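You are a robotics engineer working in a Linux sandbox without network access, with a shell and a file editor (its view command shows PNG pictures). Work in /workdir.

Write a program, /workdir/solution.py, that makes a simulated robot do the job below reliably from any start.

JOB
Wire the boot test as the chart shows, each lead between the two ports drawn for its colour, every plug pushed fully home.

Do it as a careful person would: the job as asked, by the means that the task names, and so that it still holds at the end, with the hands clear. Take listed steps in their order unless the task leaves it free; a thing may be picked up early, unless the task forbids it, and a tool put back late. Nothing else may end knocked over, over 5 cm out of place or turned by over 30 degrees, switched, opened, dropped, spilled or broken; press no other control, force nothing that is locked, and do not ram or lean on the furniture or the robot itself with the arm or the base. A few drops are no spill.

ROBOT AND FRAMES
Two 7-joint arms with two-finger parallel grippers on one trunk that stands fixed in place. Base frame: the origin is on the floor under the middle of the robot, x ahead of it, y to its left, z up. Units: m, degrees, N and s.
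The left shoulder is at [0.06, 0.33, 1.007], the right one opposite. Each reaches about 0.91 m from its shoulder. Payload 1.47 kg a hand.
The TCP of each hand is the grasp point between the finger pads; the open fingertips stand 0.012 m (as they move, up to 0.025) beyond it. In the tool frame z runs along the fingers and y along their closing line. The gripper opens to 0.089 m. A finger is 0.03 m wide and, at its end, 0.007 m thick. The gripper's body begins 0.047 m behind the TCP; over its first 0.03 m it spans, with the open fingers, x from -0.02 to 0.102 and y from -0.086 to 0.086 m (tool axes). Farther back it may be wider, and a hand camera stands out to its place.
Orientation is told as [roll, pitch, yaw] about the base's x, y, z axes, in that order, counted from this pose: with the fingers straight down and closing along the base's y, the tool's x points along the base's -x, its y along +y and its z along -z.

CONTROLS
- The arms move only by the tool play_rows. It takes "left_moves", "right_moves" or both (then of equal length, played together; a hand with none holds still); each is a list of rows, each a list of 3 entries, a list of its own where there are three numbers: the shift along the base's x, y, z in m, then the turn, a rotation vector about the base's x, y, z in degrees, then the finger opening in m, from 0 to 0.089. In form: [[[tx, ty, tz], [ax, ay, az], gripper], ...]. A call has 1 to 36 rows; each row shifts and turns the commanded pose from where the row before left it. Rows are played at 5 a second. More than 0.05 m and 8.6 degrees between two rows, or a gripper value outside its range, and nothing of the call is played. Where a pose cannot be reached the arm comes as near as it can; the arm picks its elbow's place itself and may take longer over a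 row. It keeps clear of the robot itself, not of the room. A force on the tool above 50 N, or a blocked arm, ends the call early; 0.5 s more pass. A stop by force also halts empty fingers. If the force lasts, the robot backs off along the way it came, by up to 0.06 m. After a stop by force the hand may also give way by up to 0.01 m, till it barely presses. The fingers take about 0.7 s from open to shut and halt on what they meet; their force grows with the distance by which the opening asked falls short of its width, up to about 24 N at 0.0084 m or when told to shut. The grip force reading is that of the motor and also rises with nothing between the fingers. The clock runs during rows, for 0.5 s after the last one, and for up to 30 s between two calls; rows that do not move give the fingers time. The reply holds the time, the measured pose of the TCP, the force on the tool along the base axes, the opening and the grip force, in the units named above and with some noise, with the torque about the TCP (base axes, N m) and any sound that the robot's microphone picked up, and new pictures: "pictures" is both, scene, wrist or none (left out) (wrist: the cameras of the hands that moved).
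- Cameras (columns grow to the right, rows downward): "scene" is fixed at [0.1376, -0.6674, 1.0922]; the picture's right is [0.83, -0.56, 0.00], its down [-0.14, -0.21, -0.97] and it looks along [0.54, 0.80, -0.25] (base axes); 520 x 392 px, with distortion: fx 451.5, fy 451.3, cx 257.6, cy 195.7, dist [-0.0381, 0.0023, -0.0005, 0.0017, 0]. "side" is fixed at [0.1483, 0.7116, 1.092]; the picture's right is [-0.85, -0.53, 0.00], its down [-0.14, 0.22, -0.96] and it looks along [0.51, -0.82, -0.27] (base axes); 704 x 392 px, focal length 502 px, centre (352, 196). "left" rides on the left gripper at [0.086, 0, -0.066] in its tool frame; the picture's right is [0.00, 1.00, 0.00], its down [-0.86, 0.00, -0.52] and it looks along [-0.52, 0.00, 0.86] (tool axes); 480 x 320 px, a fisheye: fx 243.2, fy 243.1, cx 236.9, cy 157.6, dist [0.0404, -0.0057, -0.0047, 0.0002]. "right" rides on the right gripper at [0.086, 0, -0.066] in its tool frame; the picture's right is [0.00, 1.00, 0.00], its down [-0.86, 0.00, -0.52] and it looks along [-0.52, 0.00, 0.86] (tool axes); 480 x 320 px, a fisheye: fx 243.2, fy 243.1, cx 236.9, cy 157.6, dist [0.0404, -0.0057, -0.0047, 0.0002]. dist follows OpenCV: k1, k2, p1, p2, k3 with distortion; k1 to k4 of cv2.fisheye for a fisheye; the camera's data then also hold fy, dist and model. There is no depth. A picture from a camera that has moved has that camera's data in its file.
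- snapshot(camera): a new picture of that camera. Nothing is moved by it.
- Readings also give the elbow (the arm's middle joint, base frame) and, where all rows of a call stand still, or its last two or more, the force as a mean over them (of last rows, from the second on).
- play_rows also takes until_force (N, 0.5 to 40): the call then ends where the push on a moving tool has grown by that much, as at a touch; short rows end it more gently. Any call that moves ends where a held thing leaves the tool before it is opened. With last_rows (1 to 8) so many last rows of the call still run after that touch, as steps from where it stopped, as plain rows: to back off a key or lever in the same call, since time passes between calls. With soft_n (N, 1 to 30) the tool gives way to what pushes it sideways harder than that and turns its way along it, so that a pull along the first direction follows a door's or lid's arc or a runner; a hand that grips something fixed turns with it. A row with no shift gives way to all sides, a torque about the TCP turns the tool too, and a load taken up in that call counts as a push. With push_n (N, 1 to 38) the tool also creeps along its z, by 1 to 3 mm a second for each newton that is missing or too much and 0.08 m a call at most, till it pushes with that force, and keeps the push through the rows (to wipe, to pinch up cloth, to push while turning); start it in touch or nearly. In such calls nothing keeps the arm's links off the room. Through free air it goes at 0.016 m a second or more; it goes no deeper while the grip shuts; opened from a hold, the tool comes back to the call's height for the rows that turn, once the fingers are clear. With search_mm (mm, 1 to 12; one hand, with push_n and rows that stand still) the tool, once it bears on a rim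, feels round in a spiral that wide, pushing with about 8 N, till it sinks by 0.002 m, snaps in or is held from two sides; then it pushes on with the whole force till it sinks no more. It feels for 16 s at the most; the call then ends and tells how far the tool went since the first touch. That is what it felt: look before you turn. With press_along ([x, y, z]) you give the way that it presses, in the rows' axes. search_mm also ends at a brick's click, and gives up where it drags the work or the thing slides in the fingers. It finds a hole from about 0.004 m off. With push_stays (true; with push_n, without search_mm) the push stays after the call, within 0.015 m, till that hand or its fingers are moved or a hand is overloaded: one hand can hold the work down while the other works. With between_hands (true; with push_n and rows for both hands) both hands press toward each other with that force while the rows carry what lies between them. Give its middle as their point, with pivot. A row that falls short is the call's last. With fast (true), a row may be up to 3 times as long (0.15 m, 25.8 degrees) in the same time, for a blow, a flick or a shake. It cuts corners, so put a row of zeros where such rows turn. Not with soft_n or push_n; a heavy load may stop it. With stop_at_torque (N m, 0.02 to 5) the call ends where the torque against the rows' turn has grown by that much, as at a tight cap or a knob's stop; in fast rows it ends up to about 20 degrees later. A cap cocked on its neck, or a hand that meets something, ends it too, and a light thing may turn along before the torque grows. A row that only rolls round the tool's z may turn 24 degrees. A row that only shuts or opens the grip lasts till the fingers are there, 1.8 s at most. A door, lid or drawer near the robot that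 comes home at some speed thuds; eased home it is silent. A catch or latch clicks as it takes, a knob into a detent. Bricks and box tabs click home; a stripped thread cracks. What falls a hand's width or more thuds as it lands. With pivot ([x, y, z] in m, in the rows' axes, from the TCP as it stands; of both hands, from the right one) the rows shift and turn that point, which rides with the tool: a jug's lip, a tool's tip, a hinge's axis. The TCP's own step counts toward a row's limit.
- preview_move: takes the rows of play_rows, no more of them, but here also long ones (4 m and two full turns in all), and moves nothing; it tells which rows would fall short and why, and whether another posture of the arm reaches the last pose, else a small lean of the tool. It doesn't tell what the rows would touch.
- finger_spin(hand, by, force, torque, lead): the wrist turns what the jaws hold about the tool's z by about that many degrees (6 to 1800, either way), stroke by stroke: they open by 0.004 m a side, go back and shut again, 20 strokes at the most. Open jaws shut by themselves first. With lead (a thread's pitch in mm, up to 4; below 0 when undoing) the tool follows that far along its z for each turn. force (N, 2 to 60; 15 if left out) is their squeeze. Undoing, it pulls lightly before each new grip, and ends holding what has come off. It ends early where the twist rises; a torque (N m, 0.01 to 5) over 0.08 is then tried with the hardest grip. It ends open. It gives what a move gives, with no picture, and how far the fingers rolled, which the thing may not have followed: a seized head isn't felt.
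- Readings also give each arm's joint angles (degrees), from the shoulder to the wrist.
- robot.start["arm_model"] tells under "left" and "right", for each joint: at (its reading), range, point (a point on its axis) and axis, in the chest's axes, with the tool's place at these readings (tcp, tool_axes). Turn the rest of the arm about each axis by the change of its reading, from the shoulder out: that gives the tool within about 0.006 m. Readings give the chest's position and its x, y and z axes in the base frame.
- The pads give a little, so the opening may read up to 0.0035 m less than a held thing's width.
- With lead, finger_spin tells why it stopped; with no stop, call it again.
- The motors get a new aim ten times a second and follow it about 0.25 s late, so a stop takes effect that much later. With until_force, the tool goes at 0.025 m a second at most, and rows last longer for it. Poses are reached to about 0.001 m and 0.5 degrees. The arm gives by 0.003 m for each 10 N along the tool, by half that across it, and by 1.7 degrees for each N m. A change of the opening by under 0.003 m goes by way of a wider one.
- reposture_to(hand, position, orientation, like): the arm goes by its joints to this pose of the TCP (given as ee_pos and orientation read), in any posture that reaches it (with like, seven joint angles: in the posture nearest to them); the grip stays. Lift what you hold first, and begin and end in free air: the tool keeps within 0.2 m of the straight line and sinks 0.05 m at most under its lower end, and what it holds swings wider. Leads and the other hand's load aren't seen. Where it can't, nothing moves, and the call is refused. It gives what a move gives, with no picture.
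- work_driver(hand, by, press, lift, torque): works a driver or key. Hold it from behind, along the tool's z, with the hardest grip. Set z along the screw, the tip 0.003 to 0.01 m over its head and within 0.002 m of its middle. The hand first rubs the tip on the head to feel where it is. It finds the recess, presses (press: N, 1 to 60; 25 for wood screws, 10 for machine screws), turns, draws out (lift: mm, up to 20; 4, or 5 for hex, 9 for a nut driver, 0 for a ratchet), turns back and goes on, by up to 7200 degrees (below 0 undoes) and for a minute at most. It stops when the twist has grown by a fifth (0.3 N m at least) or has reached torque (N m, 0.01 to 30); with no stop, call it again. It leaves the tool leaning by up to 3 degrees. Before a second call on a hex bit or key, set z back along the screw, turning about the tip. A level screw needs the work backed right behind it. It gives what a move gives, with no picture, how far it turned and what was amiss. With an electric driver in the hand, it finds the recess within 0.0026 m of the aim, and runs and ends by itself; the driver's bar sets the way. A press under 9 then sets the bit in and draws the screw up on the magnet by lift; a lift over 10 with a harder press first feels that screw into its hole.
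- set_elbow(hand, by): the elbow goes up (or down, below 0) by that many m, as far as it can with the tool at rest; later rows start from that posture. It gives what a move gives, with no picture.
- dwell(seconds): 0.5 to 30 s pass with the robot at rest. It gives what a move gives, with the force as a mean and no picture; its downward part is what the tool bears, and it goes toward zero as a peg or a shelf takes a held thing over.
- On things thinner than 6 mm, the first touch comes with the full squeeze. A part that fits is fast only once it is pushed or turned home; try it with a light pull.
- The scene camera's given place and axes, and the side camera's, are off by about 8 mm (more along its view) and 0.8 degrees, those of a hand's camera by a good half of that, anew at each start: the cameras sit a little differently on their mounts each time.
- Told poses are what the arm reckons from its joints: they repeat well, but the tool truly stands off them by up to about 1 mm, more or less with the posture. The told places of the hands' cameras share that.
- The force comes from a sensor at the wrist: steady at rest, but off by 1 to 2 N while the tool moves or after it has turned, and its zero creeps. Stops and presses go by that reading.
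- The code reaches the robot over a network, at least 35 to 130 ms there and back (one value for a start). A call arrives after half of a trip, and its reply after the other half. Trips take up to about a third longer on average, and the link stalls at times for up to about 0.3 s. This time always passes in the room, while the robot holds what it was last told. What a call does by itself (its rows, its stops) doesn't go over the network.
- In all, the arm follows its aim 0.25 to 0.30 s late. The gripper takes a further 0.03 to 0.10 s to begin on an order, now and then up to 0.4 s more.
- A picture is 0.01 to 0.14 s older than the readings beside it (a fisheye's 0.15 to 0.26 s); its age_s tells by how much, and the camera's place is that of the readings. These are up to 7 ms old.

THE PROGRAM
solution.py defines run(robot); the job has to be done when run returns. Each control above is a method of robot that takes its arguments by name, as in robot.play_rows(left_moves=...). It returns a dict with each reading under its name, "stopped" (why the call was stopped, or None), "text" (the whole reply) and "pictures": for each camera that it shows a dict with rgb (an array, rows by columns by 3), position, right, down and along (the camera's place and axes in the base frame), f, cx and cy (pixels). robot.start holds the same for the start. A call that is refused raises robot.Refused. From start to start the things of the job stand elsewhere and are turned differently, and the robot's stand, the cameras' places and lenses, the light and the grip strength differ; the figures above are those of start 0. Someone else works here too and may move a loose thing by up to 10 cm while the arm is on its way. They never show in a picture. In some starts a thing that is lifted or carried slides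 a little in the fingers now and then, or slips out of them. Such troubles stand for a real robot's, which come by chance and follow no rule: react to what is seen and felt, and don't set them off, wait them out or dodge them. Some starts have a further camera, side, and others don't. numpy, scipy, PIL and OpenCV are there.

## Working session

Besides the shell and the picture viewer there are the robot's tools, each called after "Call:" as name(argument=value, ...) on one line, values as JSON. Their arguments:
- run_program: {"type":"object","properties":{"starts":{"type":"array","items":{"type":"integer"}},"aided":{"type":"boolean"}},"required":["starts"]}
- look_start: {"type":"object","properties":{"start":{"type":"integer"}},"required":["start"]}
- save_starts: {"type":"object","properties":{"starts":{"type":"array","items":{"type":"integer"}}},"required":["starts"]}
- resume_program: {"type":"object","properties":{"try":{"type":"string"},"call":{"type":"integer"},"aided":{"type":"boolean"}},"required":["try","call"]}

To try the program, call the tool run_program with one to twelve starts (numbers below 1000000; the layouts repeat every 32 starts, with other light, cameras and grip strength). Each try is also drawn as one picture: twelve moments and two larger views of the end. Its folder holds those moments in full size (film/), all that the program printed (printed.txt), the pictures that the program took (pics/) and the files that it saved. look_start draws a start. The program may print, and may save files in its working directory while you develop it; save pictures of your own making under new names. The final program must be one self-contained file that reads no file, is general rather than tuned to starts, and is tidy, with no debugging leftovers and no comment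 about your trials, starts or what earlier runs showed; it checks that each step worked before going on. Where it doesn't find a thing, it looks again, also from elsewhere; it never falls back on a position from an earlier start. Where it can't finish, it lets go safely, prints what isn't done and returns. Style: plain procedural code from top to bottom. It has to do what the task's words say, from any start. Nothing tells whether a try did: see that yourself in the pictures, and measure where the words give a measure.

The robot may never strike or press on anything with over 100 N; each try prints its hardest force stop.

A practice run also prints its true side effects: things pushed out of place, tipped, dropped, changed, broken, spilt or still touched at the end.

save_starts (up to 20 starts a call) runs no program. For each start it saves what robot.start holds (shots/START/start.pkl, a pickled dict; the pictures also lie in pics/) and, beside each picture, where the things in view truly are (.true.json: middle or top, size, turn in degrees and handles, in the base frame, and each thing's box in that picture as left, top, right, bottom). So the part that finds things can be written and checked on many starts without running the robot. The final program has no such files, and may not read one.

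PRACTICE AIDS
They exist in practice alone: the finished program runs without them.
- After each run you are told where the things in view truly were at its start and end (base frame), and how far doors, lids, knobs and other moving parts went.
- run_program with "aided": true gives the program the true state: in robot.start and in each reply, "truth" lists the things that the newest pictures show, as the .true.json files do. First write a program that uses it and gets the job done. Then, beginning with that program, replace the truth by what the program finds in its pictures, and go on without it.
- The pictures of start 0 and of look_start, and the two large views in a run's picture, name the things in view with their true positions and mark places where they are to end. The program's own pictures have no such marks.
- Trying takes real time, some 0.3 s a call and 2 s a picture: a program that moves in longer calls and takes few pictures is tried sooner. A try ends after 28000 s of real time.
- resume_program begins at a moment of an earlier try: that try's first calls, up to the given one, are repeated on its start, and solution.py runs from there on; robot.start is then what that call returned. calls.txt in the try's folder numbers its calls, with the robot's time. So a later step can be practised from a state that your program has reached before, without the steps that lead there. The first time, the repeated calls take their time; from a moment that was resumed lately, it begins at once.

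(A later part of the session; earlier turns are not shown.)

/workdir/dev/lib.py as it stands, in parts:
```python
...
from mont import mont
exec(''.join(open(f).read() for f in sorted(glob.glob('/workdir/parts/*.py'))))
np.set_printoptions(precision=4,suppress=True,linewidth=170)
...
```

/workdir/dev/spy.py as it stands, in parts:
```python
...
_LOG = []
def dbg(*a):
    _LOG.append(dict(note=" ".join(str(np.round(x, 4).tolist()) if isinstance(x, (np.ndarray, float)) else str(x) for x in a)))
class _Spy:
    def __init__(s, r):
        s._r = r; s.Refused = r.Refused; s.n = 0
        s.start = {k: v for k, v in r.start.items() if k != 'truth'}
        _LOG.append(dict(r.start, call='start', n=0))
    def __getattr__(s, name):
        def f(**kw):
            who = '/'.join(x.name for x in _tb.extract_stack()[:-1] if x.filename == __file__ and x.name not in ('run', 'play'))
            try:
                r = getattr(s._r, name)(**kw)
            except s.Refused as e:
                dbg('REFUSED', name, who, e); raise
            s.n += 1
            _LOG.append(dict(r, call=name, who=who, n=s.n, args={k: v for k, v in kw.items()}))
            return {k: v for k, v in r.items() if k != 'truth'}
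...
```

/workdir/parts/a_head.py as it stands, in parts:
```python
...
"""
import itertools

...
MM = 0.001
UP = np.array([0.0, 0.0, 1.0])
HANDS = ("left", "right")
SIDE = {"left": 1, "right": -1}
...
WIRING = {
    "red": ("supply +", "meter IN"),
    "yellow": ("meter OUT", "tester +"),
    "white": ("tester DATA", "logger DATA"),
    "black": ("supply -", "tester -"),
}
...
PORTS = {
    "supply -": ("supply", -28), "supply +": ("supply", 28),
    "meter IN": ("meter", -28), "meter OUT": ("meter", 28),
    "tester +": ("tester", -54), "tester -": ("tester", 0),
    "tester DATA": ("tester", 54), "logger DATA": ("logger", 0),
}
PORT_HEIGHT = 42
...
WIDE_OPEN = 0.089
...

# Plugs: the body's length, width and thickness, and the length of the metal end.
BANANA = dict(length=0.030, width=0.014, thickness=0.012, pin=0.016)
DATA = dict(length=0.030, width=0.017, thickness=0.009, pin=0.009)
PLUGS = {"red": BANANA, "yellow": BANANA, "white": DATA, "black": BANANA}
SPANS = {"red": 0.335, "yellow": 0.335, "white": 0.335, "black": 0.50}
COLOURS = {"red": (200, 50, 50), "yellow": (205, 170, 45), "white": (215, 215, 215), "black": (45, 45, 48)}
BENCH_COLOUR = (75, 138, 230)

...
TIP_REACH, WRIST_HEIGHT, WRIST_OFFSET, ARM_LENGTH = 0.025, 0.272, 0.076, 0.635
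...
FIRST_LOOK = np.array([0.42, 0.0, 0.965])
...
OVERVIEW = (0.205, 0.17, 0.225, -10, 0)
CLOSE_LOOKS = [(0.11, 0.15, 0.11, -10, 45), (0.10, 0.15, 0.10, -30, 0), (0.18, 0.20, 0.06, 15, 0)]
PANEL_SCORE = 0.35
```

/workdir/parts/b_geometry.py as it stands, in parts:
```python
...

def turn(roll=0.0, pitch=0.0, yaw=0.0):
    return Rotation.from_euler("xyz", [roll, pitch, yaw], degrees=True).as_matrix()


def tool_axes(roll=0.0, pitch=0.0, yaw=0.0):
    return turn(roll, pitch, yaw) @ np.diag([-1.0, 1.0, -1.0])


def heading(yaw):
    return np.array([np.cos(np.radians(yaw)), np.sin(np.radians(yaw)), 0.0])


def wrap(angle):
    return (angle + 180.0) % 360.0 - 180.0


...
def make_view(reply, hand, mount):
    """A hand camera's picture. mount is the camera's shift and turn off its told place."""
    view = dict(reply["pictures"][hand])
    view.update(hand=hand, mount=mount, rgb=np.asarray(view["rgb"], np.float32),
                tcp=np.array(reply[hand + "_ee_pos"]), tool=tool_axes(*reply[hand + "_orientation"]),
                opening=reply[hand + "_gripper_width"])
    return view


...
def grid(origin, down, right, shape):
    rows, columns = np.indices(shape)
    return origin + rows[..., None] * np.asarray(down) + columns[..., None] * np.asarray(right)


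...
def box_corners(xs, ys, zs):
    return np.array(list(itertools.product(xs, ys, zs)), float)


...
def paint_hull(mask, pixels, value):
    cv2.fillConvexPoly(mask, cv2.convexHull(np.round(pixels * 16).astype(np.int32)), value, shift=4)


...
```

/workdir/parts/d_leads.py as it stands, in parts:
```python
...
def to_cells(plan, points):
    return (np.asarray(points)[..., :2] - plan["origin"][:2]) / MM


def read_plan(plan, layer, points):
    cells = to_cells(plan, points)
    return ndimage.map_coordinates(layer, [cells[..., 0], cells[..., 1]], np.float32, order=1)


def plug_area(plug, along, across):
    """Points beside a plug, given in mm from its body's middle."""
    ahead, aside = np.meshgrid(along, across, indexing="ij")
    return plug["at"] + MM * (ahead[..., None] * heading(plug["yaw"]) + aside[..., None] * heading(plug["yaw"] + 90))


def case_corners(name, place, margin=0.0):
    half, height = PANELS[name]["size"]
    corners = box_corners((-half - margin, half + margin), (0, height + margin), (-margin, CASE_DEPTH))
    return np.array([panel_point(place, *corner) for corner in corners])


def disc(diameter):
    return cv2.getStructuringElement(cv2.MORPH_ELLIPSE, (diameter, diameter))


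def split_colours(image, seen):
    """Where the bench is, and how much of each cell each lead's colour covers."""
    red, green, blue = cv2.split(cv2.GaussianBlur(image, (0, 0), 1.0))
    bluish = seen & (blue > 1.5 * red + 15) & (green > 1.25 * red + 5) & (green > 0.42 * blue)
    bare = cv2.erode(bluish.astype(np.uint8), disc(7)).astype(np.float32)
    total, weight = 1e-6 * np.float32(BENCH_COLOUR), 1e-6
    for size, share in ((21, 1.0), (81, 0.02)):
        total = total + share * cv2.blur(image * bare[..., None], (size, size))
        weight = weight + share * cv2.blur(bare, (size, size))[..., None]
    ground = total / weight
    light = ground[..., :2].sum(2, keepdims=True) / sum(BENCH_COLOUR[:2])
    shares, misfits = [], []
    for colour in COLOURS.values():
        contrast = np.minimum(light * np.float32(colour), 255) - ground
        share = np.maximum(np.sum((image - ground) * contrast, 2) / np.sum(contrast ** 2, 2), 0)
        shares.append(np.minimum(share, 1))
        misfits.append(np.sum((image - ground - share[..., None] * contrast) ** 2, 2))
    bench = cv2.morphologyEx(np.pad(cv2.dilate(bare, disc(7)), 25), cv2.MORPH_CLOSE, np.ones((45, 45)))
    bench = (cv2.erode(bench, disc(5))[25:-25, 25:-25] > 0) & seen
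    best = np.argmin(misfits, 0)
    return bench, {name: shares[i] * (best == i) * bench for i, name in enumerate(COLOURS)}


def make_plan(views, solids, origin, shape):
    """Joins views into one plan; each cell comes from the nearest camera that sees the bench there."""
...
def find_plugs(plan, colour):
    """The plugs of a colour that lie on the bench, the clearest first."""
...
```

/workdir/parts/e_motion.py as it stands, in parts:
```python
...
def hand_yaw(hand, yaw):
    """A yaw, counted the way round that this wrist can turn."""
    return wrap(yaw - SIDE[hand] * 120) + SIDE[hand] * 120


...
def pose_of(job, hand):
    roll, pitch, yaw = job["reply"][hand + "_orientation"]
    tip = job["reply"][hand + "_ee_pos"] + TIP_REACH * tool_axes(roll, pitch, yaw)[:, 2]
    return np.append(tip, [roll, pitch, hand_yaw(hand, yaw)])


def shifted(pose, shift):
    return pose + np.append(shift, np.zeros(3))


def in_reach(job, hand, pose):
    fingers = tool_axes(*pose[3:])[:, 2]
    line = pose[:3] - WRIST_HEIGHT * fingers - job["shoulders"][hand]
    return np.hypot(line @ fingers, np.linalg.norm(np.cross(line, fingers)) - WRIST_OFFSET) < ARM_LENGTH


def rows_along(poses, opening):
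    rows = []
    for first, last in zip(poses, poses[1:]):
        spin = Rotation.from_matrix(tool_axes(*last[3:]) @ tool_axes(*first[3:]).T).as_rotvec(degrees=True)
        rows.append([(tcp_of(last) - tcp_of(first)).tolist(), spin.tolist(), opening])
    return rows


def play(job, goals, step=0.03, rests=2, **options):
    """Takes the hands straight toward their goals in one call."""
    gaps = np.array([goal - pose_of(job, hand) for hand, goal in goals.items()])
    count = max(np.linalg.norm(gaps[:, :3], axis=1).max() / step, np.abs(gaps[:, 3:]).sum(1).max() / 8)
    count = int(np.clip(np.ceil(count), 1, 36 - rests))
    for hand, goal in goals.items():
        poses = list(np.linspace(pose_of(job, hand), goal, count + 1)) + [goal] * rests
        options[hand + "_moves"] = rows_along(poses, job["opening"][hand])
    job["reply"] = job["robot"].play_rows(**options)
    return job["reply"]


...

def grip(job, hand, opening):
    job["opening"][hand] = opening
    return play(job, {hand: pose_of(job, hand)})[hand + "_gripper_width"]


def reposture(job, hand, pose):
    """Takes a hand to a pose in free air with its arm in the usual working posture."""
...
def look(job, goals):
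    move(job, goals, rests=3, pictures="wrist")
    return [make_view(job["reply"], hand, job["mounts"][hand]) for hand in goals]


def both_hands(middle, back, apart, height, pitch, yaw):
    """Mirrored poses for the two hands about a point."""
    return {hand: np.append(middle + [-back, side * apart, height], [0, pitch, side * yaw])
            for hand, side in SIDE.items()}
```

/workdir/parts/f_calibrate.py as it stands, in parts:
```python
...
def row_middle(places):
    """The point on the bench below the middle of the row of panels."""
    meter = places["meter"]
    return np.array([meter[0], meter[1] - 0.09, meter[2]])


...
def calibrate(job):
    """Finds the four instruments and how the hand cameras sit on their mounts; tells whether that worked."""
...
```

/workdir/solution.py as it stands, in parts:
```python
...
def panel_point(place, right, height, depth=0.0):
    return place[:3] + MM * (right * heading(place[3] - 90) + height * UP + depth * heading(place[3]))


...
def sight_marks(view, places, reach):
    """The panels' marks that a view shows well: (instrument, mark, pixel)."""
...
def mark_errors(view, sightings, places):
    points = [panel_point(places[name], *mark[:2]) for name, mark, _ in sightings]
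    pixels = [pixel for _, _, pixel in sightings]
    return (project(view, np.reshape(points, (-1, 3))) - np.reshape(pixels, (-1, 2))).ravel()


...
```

View /workdir/view/a.png

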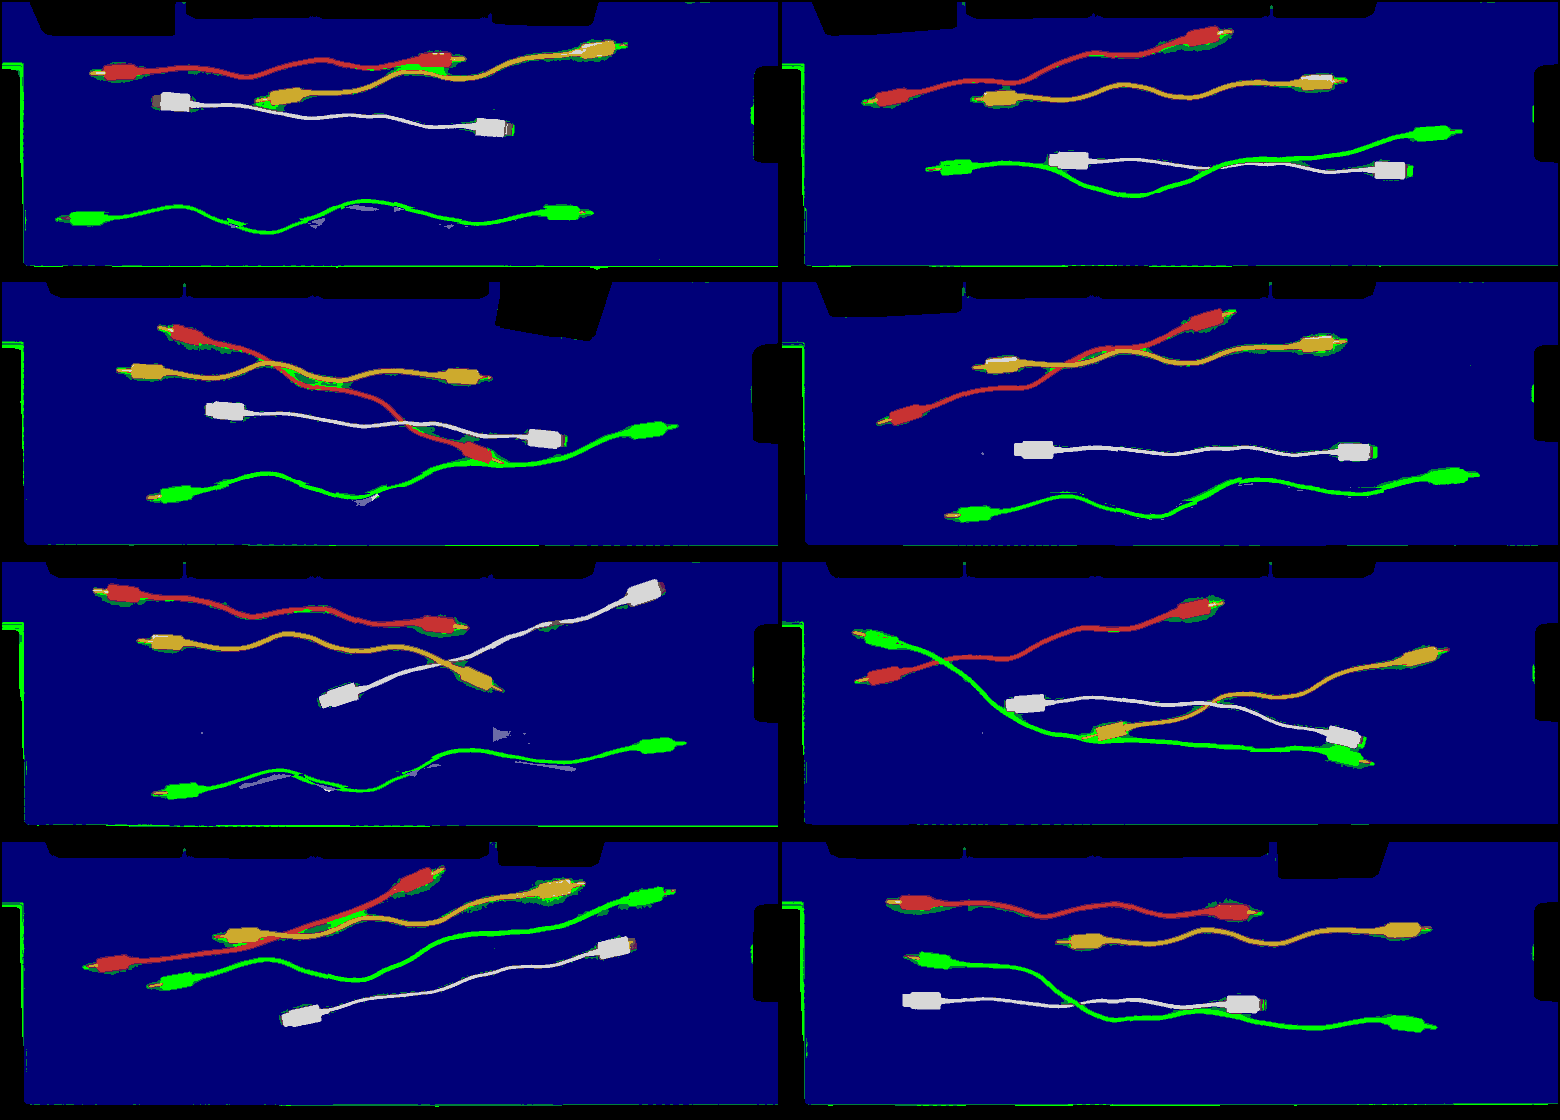

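```bash
cd /workdir && python - <<'E'
import re
def sub(p,a,b,n=1):
    s=open(p).read(); assert a in s,(p,a); open(p,'w').write(s.replace(a,b))
P='/workdir/parts/'
sub(P+'b_geometry.py','''def turn(roll=0.0, pitch=0.0, yaw=0.0):
    return Rotation.from_euler("xyz", [roll, pitch, yaw], degrees=True).as_matrix()


def tool_axes(roll=0.0, pitch=0.0, yaw=0.0):
    return turn(roll, pitch, yaw) @ np.diag([-1.0, 1.0, -1.0])
''','''def tool_axes(roll, pitch, yaw):
    """The pitch comes first, so that a roll turns the hand about the axis of a plug that it holds."""
    return Rotation.from_euler("yxz", [pitch, roll, yaw], degrees=True).as_matrix() @ np.diag([-1.0, 1.0, -1.0])


def read_angles(reply, hand):
    pitch, roll, yaw = Rotation.from_euler("xyz", reply[hand + "_orientation"], True).as_euler("yxz", True)
    return roll, pitch, yaw
''')
sub(P+'b_geometry.py','tool_axes(*reply[hand + "_orientation"])','tool_axes(*read_angles(reply, hand))')
sub(P+'b_geometry.py','''    return np.array([np.cos(np.radians(yaw)), np.sin(np.radians(yaw)), 0.0])
''','''    return np.array([np.cos(np.radians(yaw)), np.sin(np.radians(yaw)), 0.0])


def yaw_of(line):
    return np.degrees(np.arctan2(line[..., 1], line[..., 0]))
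''')
sub(P+'e_motion.py','job["reply"][hand + "_orientation"]','read_angles(job["reply"], hand)')
sub(P+'e_motion.py','''    return np.hypot(line @ fingers, np.linalg.norm(np.cross(line, fingers)) - WRIST_OFFSET) < ARM_LENGTH
''','''    stretch = np.hypot(line @ fingers, np.linalg.norm(np.cross(line, fingers)) - WRIST_OFFSET)
    return stretch < ARM_LENGTH and -15 < SIDE[hand] * (pose[5] - yaw_of(line)) < 235
''')
sub(P+'e_motion.py','''def in_reach(''','''def backed(pose, distance):
    return shifted(pose, -distance * tool_axes(*pose[3:])[:, 2])


def in_reach(''')
s=open(P+'e_motion.py').read()
a=s.index('    job["reply"] = job["robot"].play_rows'); b=s.index('def grip(')
s=s[:a]+'''    job["reply"] = reply = job["robot"].play_rows(**options)
    job["popped"] |= "pop" in (reply.get("heard") or "")
    job["held"] = {hand: hold for hand, hold in job["held"].items() if reply[hand + "_gripper_width"] > 0.002}
    return reply


def move(job, goals, **options):
    """A move through free air; tells whether the hands got there."""
    for _ in range(3):
        held = len(job["held"])
        stopped = play(job, goals, **options)["stopped"]
        gaps = np.abs([goal - pose_of(job, hand) for hand, goal in goals.items()])
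        if gaps[:, :3].max() < 0.004 and gaps[:, 3:].max() < 2:
            return True
        if len(job["held"]) < held or "force" in (stopped or ""):
            break
    return False


'''+s[b:]
s=s.replace('''    count = int(np.clip(np.ceil(count), 1, 36 - rests))
    for hand, goal in goals.items():
        poses = list(np.linspace(pose_of(job, hand), goal, count + 1)) + [goal] * rests
        options[hand + "_moves"] = rows_along(poses, job["opening"][hand])
''','''    for hand, goal in goals.items():
        poses = list(np.linspace(pose_of(job, hand), goal, int(count) + 2))[:37 - rests]
        options[hand + "_moves"] = rows_along(poses + poses[-1:] * rests, job["opening"][hand])
''')
open(P+'e_motion.py','w').write(s)

sub(P+'f_calibrate.py','meter[1] - 0.09','meter[1] - 0.12')
open(P+'f_calibrate.py','a').write('''def instruments_stayed(job, views):
    """Whether the instruments that still have open ports stand where they were found."""
    for name in {PORTS[port][0] for port in PORTS if port not in job["wired"]}:
        places = {name: job["places"][name]}
        errors = np.concatenate([mark_errors(view, sight_marks(view, places, 5), places) for view in views])
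        if len(errors) < 4 or np.median(np.linalg.norm(errors.reshape(-1, 2), axis=1)) > 2:
            dbg("MOVED", name, errors)
            return False
    return True


''')

sub(P+'a_head.py','''COLOURS = {"red": (200, 50, 50), "yellow": (205, 170, 45), "white": (215, 215, 215), "black": (45, 45, 48)}
''','''SHADES = [("red", (200, 50, 50)), ("red", (240, 125, 125)), ("yellow", (205, 170, 45)), ("yellow", (240, 220, 130)),
          ("white", (215, 215, 215)), ("black", (45, 45, 48))]
''')
sub(P+'a_head.py','''# Plugs: the body's length, width and thickness, and the length of the metal end.
BANANA = dict(length=0.030, width=0.014, thickness=0.012, pin=0.016)
DATA = dict(length=0.030, width=0.017, thickness=0.009, pin=0.009)
''','''# The hand as boxes in mm: toward its camera, outward, above the fingertips. A finger's count from its pad.
FINGER_BOXES = [((-15, 15), (0, 7), (0, 40)), ((-10, 10), (7, 14), (12, 40)), ((-15, 15), (3, 19), (37, 53)),
                ((-8, 8), (19, 30), (45, 60)), ((-8, 8), (30, 40), (54, 70)), ((-8, 8), (40, 51), (63, 79))]
BODY_BOXES = [((-22, 22), (0, 52), (72, 102)), ((-37, 37), (0, 52), (102, 170)),
              ((-53, -37), (0, 17), (105, 140)), ((60, 112), (0, 22), (72, 115))]

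# Plugs: the body's length, width and thickness, the length of the metal end, the least
# opening that a good grip reads, and how far the hand may be rolled as it takes one up.
BANANA = dict(length=0.030, width=0.014, thickness=0.012, pin=0.016, gripped=0.0113, roll=30)
DATA = dict(length=0.030, width=0.017, thickness=0.009, pin=0.009, gripped=0.016, roll=11)
''')
sub(P+'a_head.py','''PANEL_SCORE = 0.35
''','''SURVEY_LOOKS = [(0.125, 0.105, 0.11, 8, 0), (0.125, 0.25, 0.11, 8, 20)]
PANEL_SCORE = 0.35

CABLE = 0.004
LOOP_LENGTH = 175
LOOP_HEIGHT = 0.05
HANDS_APART = 0.17
ROUNDS = 30
''')
sub(P+'d_leads.py','for colour in COLOURS.values():','for _, colour in SHADES:')
sub(P+'d_leads.py','''    best = np.argmin(misfits, 0)
    return bench, {name: shares[i] * (best == i) * bench for i, name in enumerate(COLOURS)}
''','''    best, cover = np.argmin(misfits, 0), dict.fromkeys(WIRING, 0)
    for index, (name, _) in enumerate(SHADES):
        cover[name] = cover[name] + shares[index] * (best == index) * bench
    cover["black"] = np.clip(cover["black"] * 2.2 - 1.0, 0, 1)  # Shadows are not as dark as the lead.
    return bench, cover
''')
sub(P+'d_leads.py','in COLOURS','in WIRING')
sub(P+'d_leads.py','cv2.erode(bench, disc(5))','cv2.erode(bench, disc(9))')
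s=open(P+'d_leads.py').read().rstrip('\n')+'''


def pieces_of(mask, least):
    """Numbers the connected patches of a mask, leaving out the small ones."""
    _, labels, stats, _ = cv2.connectedComponentsWithStats(mask.astype(np.uint8))
    return labels * (stats[labels, cv2.CC_STAT_AREA] >= least)


def lead_mask(plan, colour):
    solid = cv2.morphologyEx((plan["cover"][colour] > 0.4).astype(np.uint8), cv2.MORPH_OPEN, np.ones((2, 2)))
    return pieces_of(solid, 60) > 0


def lies_on(upper, lower):
    """Whether one lead's cells join up pieces of another's, as they do where it crosses over it."""
    pieces = pieces_of(lower, 150)
    joined = pieces_of((pieces > 0) | (distance_to(upper) < 0.004), 1)
    return len(np.unique(joined[pieces > 0])) < len(np.unique(pieces[pieces > 0]))


def distance_to(mask):
    return np.minimum(cv2.distanceTransform((mask == 0).astype(np.uint8), cv2.DIST_L2, 5) * MM, 1.0)


'''
open(P+'d_leads.py','w').write(s)
E
cat > parts/g_grasps.py <<'E'
# ---------------------------------------------------------------- choosing grips

def port_point(job, port, out=0.0, aside=0.0):
    """A point at a port's height, so many mm out from it and to its right."""
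    name, right = PORTS[port]
    return panel_point(job["places"][name], right + aside, PORT_HEIGHT, -out)


def port_yaw(job, port):
    return job["places"][PORTS[port][0]][3]


def open_ports(job, colour):
    return [port for port in WIRING[colour] if port not in job["wired"]]


def hull_mask(plan, corners):
    mask = np.zeros(plan["bench"].shape, np.uint8)
    paint_hull(mask, to_cells(plan, corners)[:, ::-1], 1)
    return mask > 0


def loop_mask(job, plan, colour):
    """The part of the bench that a lead hangs over once it is wired."""
    left, right = (port_point(job, port, LOOP_LENGTH) for port in WIRING[colour])
    sides = [port_point(job, port, out, side * aside)
             for port in WIRING[colour] for out, aside in ((0, 8), (135, 14)) for side in (1, -1)]
    return hull_mask(plan, sides + [0.75 * left + 0.25 * right, 0.25 * left + 0.75 * right])


def map_bench(job, views, corner, shape, level=0.005):
    """A plan with the loose leads' cells, and the heights of the instruments and the wired leads."""
    places = job["places"]
    cases = {name: case_corners(name, place, 2.5) for name, place in places.items()}
    plan = make_plan(views, cases.values(), np.append(corner[:2], places["meter"][2] + level), shape)
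    plan["leads"] = {colour: lead_mask(plan, colour) for colour in WIRING}
    plan["cases"] = np.zeros(shape)
    plan["cases"][max(int(to_cells(plan, places["meter"])[0]) - 2, 0):] = 0.078
    for name, corners in cases.items():
        plan["cases"][hull_mask(plan, corners)] = np.ptp(corners[:, 2])
    plan["loops"] = np.zeros(shape, bool)
    for port in job["wired"]:
        plan["loops"] |= hull_mask(plan, [port_point(job, port, out, aside) for out in (0, 75) for aside in (-9, 9)])
    for colour in WIRING:
        if not open_ports(job, colour):
            plan["loops"] |= loop_mask(job, plan, colour)
    return plan


def heights_round(plan, plug):
    """How high everything but the plug itself stands on the plan."""
    own = hull_mask(plan, plug_area(plug, (-40, 32), (-13, 13)).reshape(-1, 3))
    body = hull_mask(plan, plug_area(plug, (-20, 32), (-9, 9)).reshape(-1, 3))
    layers = [plan["cases"], LOOP_HEIGHT * plan["loops"]]
    for colour, mask in plan["leads"].items():
        rest = ~(own if colour == plug["colour"] else body)
        thick = cv2.morphologyEx(mask.astype(np.uint8), cv2.MORPH_OPEN, disc(11))
        layers += [CABLE * (mask & rest), 0.012 * thick * rest]
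    return np.max(layers, 0)


@functools.lru_cache
def hand_points(opening):
    """Points that fill the hand, in tool axes from between its fingertips."""
    points = []
    for boxes, outward, spacing in ((FINGER_BOXES, opening / 2, 3.5), (BODY_BOXES, 0, 14)):
        for box in boxes:
            spots = box_corners(*(np.linspace(low, high, int((high - low) / spacing) + 2) for low, high in box))
            points += [(spots * MM + [0, outward, 0]) * [1, side, -1] for side in (1, -1)]
    return np.concatenate(points)


def hand_at(pose, opening):
    return pose[:3] + hand_points(opening) @ tool_axes(*pose[3:]).T


def hand_is_clear(job, plan, heights, pose, opening):
    points = hand_at(pose, opening)
    below = ndimage.map_coordinates(heights, to_cells(plan, points).T, order=0)
    return np.all(points[:, 2] - job["places"]["meter"][2] > below - 0.2 * MM)


def holding_pose(hand, hold, at, yaw, roll=0.0):
    """The hand's pose that puts the middle of a held plug at a point, pointing along yaw."""
    angles = [roll, hold["pitch"], hand_yaw(hand, yaw + hold["flip"])]
    return np.append(at - tool_axes(*angles) @ hold["offset"], angles)


def home_pose(job, hand, hold):
    """The hand's pose with its plug home in the port, or None if this grip can't take it there."""
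    shape, port = PLUGS[hold["colour"]], hold["port"]
    middle = port_point(job, port, shape["length"] / 2 / MM)
    for roll in (0, 10, 20, 30, 37) if shape is BANANA else (0,):
        pose = holding_pose(hand, hold, middle, port_yaw(job, port), -SIDE[hand] * roll)
        if not hold["flip"] and in_reach(job, hand, shifted(pose, [0.005, 0, 0])):
            return pose
    return None


def make_grasp(job, hand, plug, flip, roll, pitch, lift, back, slack):
    """A grip so far behind the plug's middle, with the lowest corner of the fingers lift above the bench."""
    shape, axes = PLUGS[plug["colour"]], tool_axes(roll, pitch, 0)
    opening = shape["width"] + slack
    depth = (shape["thickness"] / 2 - lift + (hand_points(opening) @ axes[2]).min()) / -axes[2, 2]
    offset = axes.T @ (back * heading(flip)) - [0, 0, depth]
    grasp = dict(plug, flip=flip, pitch=pitch, lift=lift, opening=opening, offset=offset)
    grasp["at"] = np.append(plug["at"][:2], job["places"]["meter"][2] + shape["thickness"] / 2)
    grasp["pose"] = holding_pose(hand, grasp, grasp["at"], plug["yaw"], roll)
    grasp["cost"] = (abs(roll) + abs(pitch) / 2 + flip / 6 + (6 * lift + abs(back - 0.006) - 1.5 * slack) / MM
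                     + 50 * (home_pose(job, hand, grasp) is None))
    return grasp


def find_grasp(job, plan, hand, plug):
    """The best way for a hand to grip a plug without touching anything else, or None."""
    rolls = [side * roll for roll in (6, 11, 16, 21, 26, 30) for side in (1, -1) if roll <= PLUGS[plug["colour"]]["roll"]]
    ways = [(0, pitch, lift, slack) for pitch, lift in ((0, 0), (-8, 0), (-15, 0), (0, CABLE)) for slack in (0.012, 0.006)]
    ways += [(roll, 0, 0, 0.007) for roll in rolls]
    grasps = [make_grasp(job, hand, plug, flip, roll, pitch, lift, back, slack)
              for flip in (0, 180) for roll, pitch, lift, slack in ways for back in (0.006, 0.012)]
    heights, width = heights_round(plan, plug), PLUGS[plug["colour"]]["width"]
    for grasp in sorted(grasps, key=lambda grasp: grasp["cost"]):
        if in_reach(job, hand, grasp["pose"]) and all(hand_is_clear(job, plan, heights, grasp["pose"], opening)
                                                      for opening in (grasp["opening"], width)):
            return grasp
    return None


def hands_fit(plugs):
    """Whether the two hands have room beside each other over a pair of plugs."""
    left, right = (hand_at(np.append(plug["at"], [0, 0, plug["yaw"]]), 0.026) for plug in plugs)
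    return left[:, 1].min() - right[:, 1].max() > 0.02


def plan_grasps(job, plan, plugs):
    """Which hand takes which of a lead's loose plugs, and how."""
    grasps = {(hand, index): find_grasp(job, plan, hand, plug) for hand in HANDS for index, plug in enumerate(plugs)
              if all(np.linalg.norm(plug["at"] - spot) > 0.01 for spot in job["misses"])}
    grasps = {key: grasp for key, grasp in grasps.items() if grasp}
    pair = {hand: grasps.get((hand, index)) for index, hand in enumerate(HANDS)}
    if all(grasp and not grasp["flip"] for grasp in pair.values()) and hands_fit(plugs):
        return pair
    ranked = sorted(grasps, key=lambda key: grasps[key]["cost"] + grasps[key]["flip"])
    return {hand: grasps[hand, index] for hand, index in ranked[:1]}


E
cat > parts/h_order.py <<'E'
# ---------------------------------------------------------------- choosing what to do next

def survey(job):
    """Looks over the bench; gives its plan and, for each lead not yet wired, its loose plugs and their grips."""
    job["opening"] = dict.fromkeys(HANDS, WIDE_OPEN)
    views = []
    for stand in SURVEY_LOOKS:
        goals = both_hands(row_middle(job["places"]), *stand)
        views += look(job, goals)
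    if not instruments_stayed(job, views):
        calibrate(job)
    plan = map_bench(job, views, row_middle(job["places"]) - [0.29, 0.46, 0], (340, 860))
    leads = {}
    for colour in WIRING:
        ports = open_ports(job, colour)
        plugs = sorted(find_plugs(plan, colour)[:len(ports)], key=lambda plug: -plug["at"][1])
        if len(plugs) == 1 and plugs[0]["yaw"] < 0:
            ports.reverse()
        plugs = [dict(plug, port=port) for plug, port in zip(plugs, ports)]
        if ports:
            leads[colour] = dict(plugs=plugs, grasps=plan_grasps(job, plan, plugs))
            dbg("lead", colour, [(np.round((p["at"] - job["places"]["meter"][:3])[:2] * 1000).tolist(), round(p["yaw"]), round(float(p["score"]), 2)) for p in plugs], {h[0]: (g["pose"][3:5].tolist(), g["flip"], g["lift"], round(g["cost"])) for h, g in leads[colour]["grasps"].items()})
    return plan, leads


def hinders(job, plan, leads, other, colour):
    """Whether another loose lead lies on this one, crowds a plug of it, or would be hemmed in by its loop."""
    loop, gap = distance_to(loop_mask(job, plan, colour)), distance_to(plan["leads"][other])
    gripped = [grasp["port"] for grasp in leads[colour]["grasps"].values()]
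    return (lies_on(plan["leads"][other], plan["leads"][colour])
            or any(read_plan(plan, loop, plug_area(plug, (-22, 10), (-22, 22))).min() < 0.002
                   for plug in leads[other]["plugs"])
            or any(read_plan(plan, gap, plug_area(plug, (-15, 0), (0,))).min() < 0.02
                   for plug in leads[colour]["plugs"] if plug["port"] not in gripped))


def choose_step(job, plan, leads):
    """The lead to take next and, if it is only to be laid aside, the leads that it must make way for."""
    pairs = list(itertools.permutations(leads, 2))
    hindering = {pair for pair in pairs if hinders(job, plan, leads, *pair)}
    crossing = {(upper, lower) for upper, lower in pairs if lies_on(plan["leads"][upper], plan["leads"][lower])}
    dbg("hinder", sorted(hindering), "cross", sorted(crossing))
    free = [colour for colour in leads if leads[colour]["grasps"] and all(lower != colour for _, lower in crossing)]
    free = free or [colour for colour in leads if leads[colour]["grasps"]]

    def trouble(order):
        moves = sum(any((colour, earlier) in hindering for earlier in order[:index])
                    for index, colour in enumerate(order))
        return len(open_ports(job, order[0])), moves

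    for order in sorted(itertools.permutations(leads), key=trouble):
        for index, colour in enumerate(order):
            if (colour, order[0]) in hindering and colour in free and job["shifts"][colour] < 2:
                return colour, order[:index]
        if order[0] in free:
            return order[0], ()
    return None, ()


def lack(distances, needed):
    return np.clip(1 - distances / needed, 0, 1)


def berth_costs(job, plan, colour, earlier):
    """For each cell: how bad a place it is for a plug of this lead, and for its cable."""
    none = np.zeros_like(plan["bench"])
    others = np.any([none] + [mask for other, mask in plan["leads"].items()
                              if other != colour and open_ports(job, other)], 0)
    favoured = np.any([none] + [plan["leads"][other] for other in earlier], 0)
    loops = np.any([plan["loops"]] + [loop_mask(job, plan, other) for other in earlier], 0)
    for_plug = (20 * lack(distance_to(~plan["bench"]), 0.022) + 6 * lack(distance_to(plan["cases"]), 0.075)
                + 3 * lack(distance_to(loops), 0.035) + 3 * lack(distance_to(others), 0.03))
    for_cable = 4 * lack(distance_to(favoured), 0.03) + 0.5 * lack(distance_to(others), 0.025)
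    return for_plug, for_cable


def worst_along(plan, layer, firsts, lasts):
    return read_plan(plan, layer, np.linspace(firsts, lasts, 40)).max(0)


def bench_spots(plan):
    spots = grid(plan["origin"], [MM, 0, 0], [0, MM, 0], plan["bench"].shape)
    return spots[::6, ::8][plan["bench"][::6, ::8]]


def first_in_reach(job, costs, places):
    """Of candidate places (for each hand: points and yaws), the poses for the cheapest that the hands can reach."""
    for index in np.argsort(costs):
        goals = {}
        for hand, (points, yaws) in places.items():
            hold = job["held"][hand]
            height = job["places"]["meter"][2] + PLUGS[hold["colour"]]["thickness"] / 2 + MM
            goals[hand] = holding_pose(hand, hold, np.append(points[index, :2], height), yaws[index])
        if all(in_reach(job, hand, goal) for hand, goal in goals.items()):
            break
    dbg("berth", float(costs[index]), {h: np.round(g, 3).tolist() for h, g in goals.items()})
    return goals


def berth_for_pair(job, plan, colour, earlier):
    """Where both hands lay a lead down straight."""
    for_plug, for_cable = berth_costs(job, plan, colour, earlier)
    spots, angles = bench_spots(plan), np.arange(66, 115, 4)
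    lefts, yaws = np.tile(spots, (len(angles), 1)), np.repeat(angles, len(spots))
    rights = np.concatenate([spots - SPANS[colour] * heading(angle) for angle in angles])
    costs = worst_along(plan, for_cable + 0.5 * plan["loops"], lefts, rights)
    for hand, points in zip(HANDS, (lefts, rights)):
        costs += read_plan(plan, for_plug, points) + 0.4 * np.linalg.norm(points - pose_of(job, hand)[:3], axis=1)
    return first_in_reach(job, costs, dict(left=(lefts, yaws), right=(rights, yaws - 180)))


def berth_for_pull(job, plan, hand, earlier, tail):
    """Where one hand draws a lead to, its other plug trailing behind from the point tail."""
    hold = job["held"][hand]
    for_plug, for_cable = berth_costs(job, plan, hold["colour"], earlier)
    span, spots = np.linalg.norm(hold["at"] - tail), bench_spots(plan)
    lengths = np.linalg.norm(spots - tail, axis=1) + 1e-6
    tails = spots + (tail - spots) * np.minimum((span + 0.01) / lengths, 1)[:, None]
    costs = (read_plan(plan, for_plug, spots) + 1.5 * read_plan(plan, for_plug, tails)
             + worst_along(plan, for_cable, spots, tails) + 0.3 * worst_along(plan, for_cable, tail, tails)
             + 10 * worst_along(plan, lack(distance_to(plan["loops"]), 0.02), hold["at"], spots)
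             + 100 * np.maximum(span - lengths, 0) + 1.5 * np.linalg.norm(spots - hold["at"], axis=1))
    return first_in_reach(job, costs, {hand: (spots, yaw_of(spots - tail))})


def berth_for_plug(job, plan, hand, wish, yaw):
    """Where one hand lays its plug down near a point."""
    for_plug, _ = berth_costs(job, plan, job["held"][hand]["colour"], ())
    spots = bench_spots(plan)
    costs = read_plan(plan, for_plug, spots) + 15 * np.linalg.norm((spots - wish)[:, :2], axis=1)
    return first_in_reach(job, costs, {hand: (spots, np.full(len(spots), yaw))})


E
cat > parts/i_handling.py <<'E'
# ---------------------------------------------------------------- handling the leads

def at_height(job, pose, height):
    return np.concatenate([pose[:2], [job["places"]["meter"][2] + height], pose[3:]])


def raise_hands(job, hands, height):
    return move(job, {hand: at_height(job, pose_of(job, hand), height) for hand in hands}, step=0.015)


def make_way(job, hand, goal):
    """Takes the other hand, if it is empty, well away from where this one is to go."""
    other = HANDS[1 - HANDS.index(hand)]
    if other not in job["held"] and SIDE[other] * (pose_of(job, other)[1] - goal[1]) < 0.27:
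        x, _, z = row_middle(job["places"]) + [-0.13, 0, 0.13]
        move(job, {other: np.array([x, goal[1] + SIDE[other] * 0.29, z, 0, 0, SIDE[other] * 45])})


def release(job, hand):
    """Opens the fingers a little and draws them off the plug."""
    hold = job["held"].pop(hand, None)
    grip(job, hand, PLUGS[hold["colour"]]["width"] + 0.01 if hold else 0.026)
    move(job, {hand: backed(pose_of(job, hand), 0.07)}, step=0.02)


def look_closely(job, hand, grasp):
    """Hovers over a plug, following it if it has moved; gives the grip as planned from there, or None."""
    for _ in range(3):
        make_way(job, hand, grasp["pose"])
        job["opening"][hand] = 0.05
        views = look(job, {hand: backed(grasp["pose"], 0.065)})
        plan = map_bench(job, views, grasp["at"] - 0.14, (280, 280))
        expected = grasp["at"]
        plugs = [plug for plug in find_plugs(plan, grasp["colour"]) if np.linalg.norm(plug["at"] - expected) < 0.03]
        grasp = plugs and find_grasp(job, plan, hand, dict(plugs[0], port=grasp["port"]))
        dbg("close", hand, [(p["at"].round(4).tolist(), round(p["yaw"], 1), round(float(p["score"]), 2)) for p in plugs], grasp and (grasp["pose"][3:].round().tolist(), grasp["lift"], grasp["opening"]))
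        if not grasp or np.linalg.norm(grasp["at"] - expected) < 0.008:
            return grasp
    return None


def take(job, hand, grasp):
    """Grips a plug that lies on the bench; tells whether it is held well."""
    missed_at = grasp["at"]
    grasp = look_closely(job, hand, grasp)
    if grasp:
        pose, shape = grasp["pose"], PLUGS[grasp["colour"]]
        job["opening"][hand] = grasp["opening"]
        move(job, {hand: backed(pose, 0.055)})
        move(job, {hand: backed(pose, 0.02)}, step=0.015)
        play(job, {hand: backed(pose, 0 if grasp["lift"] else -0.002)}, step=0.004, until_force=16)
        landed = np.linalg.norm((pose_of(job, hand) - pose)[:3]) < 0.003
        dbg("landed", (pose_of(job, hand) - pose)[:3] * 1000)
        if landed and shape["gripped"] < grip(job, hand, 0.0) < shape["width"] + 0.0015:
            pose = pose_of(job, hand)
            offset = tool_axes(*pose[3:]).T @ (grasp["at"] - pose[:3])
            job["held"][hand] = dict(grasp, offset=offset * [1, 0, 1])
            return True
        release(job, hand)
    dbg("MISS", hand)
    job["misses"].append(missed_at)
    return False


def lift_clear(job, plan):
    """Lifts a lead by both ends, first drawing it out from under any wired loop."""
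    poses = {hand: pose_of(job, hand) for hand in HANDS}
    under = worst_along(plan, plan["loops"] * 1.0, [poses["left"][:3]], [poses["right"][:3]])[0] > 0
    height, out = (0.025, 0.205) if under else (0.05, 0.09)
    front = job["places"]["meter"][0] - out
    goals = {hand: at_height(job, np.append(min(pose[0], front), pose[1:]), height) for hand, pose in poses.items()}
    return raise_hands(job, HANDS, height) and move(job, goals, step=0.02) and raise_hands(job, HANDS, 0.11)


def set_down(job, goals):
    """Carries the held plugs level to above their goals, and lays them there."""
    move(job, {hand: shifted(goal, (pose_of(job, hand) - goal)[2] * UP) for hand, goal in goals.items()}, step=0.02)
    move(job, {hand: shifted(goal, 0.018 * UP) for hand, goal in goals.items()}, step=0.02)
    play(job, goals, step=0.004, until_force=8)
    for hand in goals:
        release(job, hand)


def line_up(job, hand, home):
    """Brings a plug before its port. If the other hand holds the lead's other end, it waits alongside."""
    before = shifted(home, -0.05 * heading(home[5]))
    goals = {hand: before}
    for other, hold in job["held"].items():
        if other != hand:
            apart = max(HANDS_APART, abs(port_point(job, hold["port"])[1] - before[1]))
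            goals[other] = np.append(before[:3] + [-0.02, SIDE[other] * apart, 0.03], [0, hold["pitch"], SIDE[other] * 10])
    make_way(job, hand, before)
    above = {each: shifted(goal, [-0.03, 0, 0.045]) for each, goal in goals.items()}
    return move(job, above, step=0.02) and move(job, goals, step=0.02)


def push_home(job, hand, home):
    """Pushes a plug that is lined up into its port; tells whether it went fully home."""
    ahead, pin = heading(home[5]), PLUGS[job["held"][hand]["colour"]]["pin"]

    def short_by():
        return (home - pose_of(job, hand))[:3] @ ahead

    look(job, {hand: shifted(home, -(pin + 0.006) * ahead)})
    dbg("INHAND", hand, job["held"].get(hand))
    heard = play(job, {hand: shifted(home, 0.007 * ahead)}, step=0.003, until_force=20).get("heard") or ""
    dbg("pushed", short_by() * 1000, heard, job["reply"][hand + "_wrist_force"])
    if "snap" not in heard and hand in job["held"]:
        reply = play(job, {hand: pose_of(job, hand)}, rests=6, push_n=16, search_mm=6, press_along=ahead.tolist())
        heard = reply.get("heard") or ""
        dbg("SEARCHED", short_by() * 1000, reply["text"][-400:])
    if "snap" in heard:
        push = -np.dot(job["reply"][hand + "_wrist_force"], ahead)
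        play(job, {hand: shifted(pose_of(job, hand), -0.3 * MM * max(push, 0) * ahead)})
        return True
    move(job, {hand: shifted(pose_of(job, hand), -0.04 * ahead)}, step=0.008)
    return False


def plug_in(job, plan):
    """Plugs in what the hands hold. A plug that can't go in is laid down to be taken afresh."""
    for hand in list(job["held"]):
        hold = job["held"].get(hand)
        home = hold and home_pose(job, hand, hold)
        if home is None:
            continue
        if not line_up(job, hand, home) or hand not in job["held"]:
            break
        if push_home(job, hand, home):
            job["wired"].add(hold["port"])
            release(job, hand)
        elif hand not in job["held"]:
            break
    for hand, hold in list(job["held"].items())[:1]:
        raise_hands(job, job["held"], 0.08)
        if len(job["held"]) == 2:
            set_down(job, berth_for_pair(job, plan, hold["colour"], ()))
        else:
            goals = berth_for_plug(job, plan, hand, port_point(job, hold["port"], 150 if hold["flip"] else 110), 0.0)
            make_way(job, hand, goals[hand])
            set_down(job, goals)


def handle(job, plan, colour, lead, earlier):
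    """Takes a lead up, and wires it or lays it where it and the earlier leads can be wired."""
    dbg("HANDLE", colour, earlier)
    if not all(take(job, hand, grasp) for hand, grasp in lead["grasps"].items()):
        for hand in list(job["held"]):
            release(job, hand)
        return
    job["shifts"][colour] += bool(earlier)
    if len(job["held"]) == 2:
        if lift_clear(job, plan) and earlier and len(job["held"]) == 2:
            set_down(job, berth_for_pair(job, plan, colour, earlier))
    else:
        for hand, hold in list(job["held"].items()):
            tails = [plug["at"] for plug in lead["plugs"] if plug["port"] != hold["port"]]
            tail = tails[0] if tails else hold["at"] - SPANS[colour] * heading(hold["yaw"])
            if len(open_ports(job, colour)) == 2 and np.linalg.norm(tail - hold["at"]) > 0.6 * SPANS[colour]:
                goals = berth_for_pull(job, plan, hand, earlier, tail)
                make_way(job, hand, goals[hand])
                raise_hands(job, [hand], 0.025)
                set_down(job, goals)
            else:
                raise_hands(job, [hand], 0.07)
    plug_in(job, plan)


E
cat > parts/k_main.py <<'E'
# ---------------------------------------------------------------- the job

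def unwind(job):
    """Brings back into the working posture an arm whose shoulder has wound itself up."""
    for hand, pose in both_hands(row_middle(job["places"]), *OVERVIEW).items():
        if abs(job["reply"][hand + "_joint angles"][2]) > 60:
            move(job, both_hands(row_middle(job["places"]), *OVERVIEW))
            reposture(job, hand, pose)


def run(robot):
    start = robot.start
    job = dict(robot=robot, reply=start, held={}, wired=set(), misses=[], popped=False,
               shifts=dict.fromkeys(WIRING, 0), opening=dict.fromkeys(HANDS, WIDE_OPEN),
               mounts={hand: np.zeros(6) for hand in HANDS},
               shoulders={hand: np.add(start["chest position"], start["arm_model"][hand]["point"][0]) for hand in HANDS})
    dbg("JOB", job)
    for hand, pose in both_hands(FIRST_LOOK, 0, 0.2, 0.03, -10, 0).items():
        reposture(job, hand, pose)
    if not (calibrate(job) or calibrate(job)):
        print("Not done: the instruments were not found, so no lead is wired.")
        return
    for _ in range(ROUNDS):
        if len(job["wired"]) == len(PORTS):
            break
        unwind(job)
        plan, leads = survey(job)
        colour, earlier = choose_step(job, plan, leads)
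        if colour:
            handle(job, plan, colour, leads[colour], earlier)
        elif job["misses"]:
            job["misses"].clear()
        else:
            break
    job["opening"] = dict.fromkeys(HANDS, WIDE_OPEN)
    look(job, both_hands(row_middle(job["places"]), *OVERVIEW))
    missing = [port for port in PORTS if port not in job["wired"]]
    print("Not done: no plug is home in " + ", ".join(missing) + "." if missing else "All eight plugs are home.")
E
python - <<'E'
def sub(p,a,b,n=1):
    s=open(p).read(); assert a in s,(p,a); open(p,'w').write(s.replace(a,b))
P='/workdir/parts/'
sub(P+'a_head.py','import itertools','import functools\nimport itertools')
sub(P+'a_head.py','SPANS = {"red": 0.335, "yellow": 0.335, "white": 0.335, "black": 0.50}','SPANS = {"red": 0.313, "yellow": 0.313, "white": 0.313, "black": 0.478}')
sub(P+'a_head.py','ROUNDS = 30','ROUNDS = 14')
sub(P+'d_leads.py','np.float32, order=1)','np.float32, order=1, mode="nearest")')
sub('/workdir/dev/spy.py','''def dbg(*a):
''','''_J = {}
def dbg(*a):
    if a[0] == "JOB": _J['job'] = a[1]; return
    if a[0] == "INHAND":
        job, hand, h = _J['job'], a[1], a[2]
        r = [r for r in _LOG if 'n' in r][-1]
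        T = [t for t in r.get('truth') or [] if h and t['name'] == h['colour'] + ' plug']
        if not T: return
        p = pose_of(job, hand); e = p[:3] + tool_axes(*p[3:]) @ h['offset'] + heading(p[5]) * PLUGS[h['colour']]['pin'] / 2
        t = min(T, key=lambda t: np.linalg.norm(t['centre'] - e))
        a = ('inhand', hand, h['port'], p[3:].round(), ((t['centre'] - e) * 1000).round(1), t.get('yaw'), t.get('tilt'), r[hand + '_gripper_width'])
''')
sub('/workdir/dev/spy.py','args={k: v for k, v in kw.items()}))',"args={k: v for k, v in kw.items()}, state=_pk.loads(_pk.dumps({k: v for k, v in _J.get('job', {}).items() if k not in ('robot', 'reply')}))))")
E
cat > dev/build.sh <<'E'
#!/bin/bash
# dev build: parts + spy wrapper.  "final": strip dbg lines, no wrapper
cd /workdir
if [ "$1" = final ]; then cat parts/*.py | grep -v '^ *dbg(' > solution.py; else cat parts/*.py dev/spy.py > solution.py; fi
python -c "import ast;ast.parse(open('solution.py').read())"; wc -l solution.py
E
chmod +x dev/build.sh; dev/build.sh
```

```text
1154 solution.py
```

Call:
run_program(starts=[38], aided=true)

```text
start 38: the program ran to its end; ended at 526 s after 253 calls; force stops 0; side effects: rp label tipped; rp label was pushed out of place; picture: runs/009_start38/film.png
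truly, at the start (base frame, m): red lead middle [0.513, 0.018, 0.742]; red plug middle [0.534, 0.182, 0.746], turned -7.0 degrees; red plug middle [0.493, -0.147, 0.746], turned 173.0 degrees; yellow lead middle [0.565, -0.085, 0.742]; yellow plug middle [0.549, 0.08, 0.746], turned 7.0 degrees; yellow plug middle [0.588, -0.249, 0.746], turned -165.0 degrees; white lead middle [0.582, -0.012, 0.742]; white plug middle [0.572, 0.15, 0.744], turned 3.0 degrees; white plug middle [0.6, -0.173, 0.744], turned -170.0 degrees; black lead middle [0.432, -0.071, 0.742]; black plug middle [0.433, 0.174, 0.746], turned 0.0 degrees; black plug middle [0.431, -0.318, 0.746], turned 180.0 degrees; power supply middle [0.715, 0.195, 0.795], turned -90.0 degrees; current meter middle [0.715, 0.062, 0.788], turned -90.0 degrees; boot logger middle [0.708, -0.239, 0.788], turned -89.0 degrees; address label middle [0.68, -0.385, 0.815], turned -90.0 degrees
truly, at the end (base frame, m): red lead middle [0.549, 0.131, 0.77]; red plug middle [0.643, 0.167, 0.782], turned -90.0 degrees; red plug middle [0.643, 0.09, 0.782], turned -90.0 degrees; yellow lead middle [0.549, -0.008, 0.77]; yellow plug middle [0.643, 0.034, 0.782], turned -90.0 degrees; yellow plug middle [0.643, -0.037, 0.782], turned -90.0 degrees; white lead middle [0.547, -0.19, 0.77]; white plug middle [0.639, -0.145, 0.782], turned -90.0 degrees; white plug middle [0.633, -0.24, 0.782], turned -89.0 degrees; black lead middle [0.512, -0.201, 0.742]; black plug middle [0.433, 0.032, 0.746], turned 13.0 degrees; black plug middle [0.609, -0.428, 0.746], turned -157.0 degrees; boot logger middle [0.708, -0.239, 0.788], turned -89.0 degrees; address label middle [0.625, -0.374, 0.743], turned -119.0 degrees; current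 meter middle [0.715, 0.062, 0.788], turned -90.0 degrees; power supply middle [0.715, 0.195, 0.795], turned -90.0 degrees
truly, parts that move: brown mailer left inner wall turns from 90 (shut) to 0 (open) degrees: -0 at the start, -0 to -0 on the way, -0 at the end; brown mailer left wall top turns from 90 (shut) to 0 (open) degrees: -0 at the start, -0 to -0 on the way, -0 at the end; brown mailer left outer wall turns from 90 (shut) to 0 (open) degrees: -0 at the start, -0 to -0 on the way, -0 at the end; brown mailer left front ear turns from 90 (shut) to 0 (open) degrees: -0 at the start, -0 to -0 on the way, -0 at the end
Not done: no plug is home in supply -, tester -.
```

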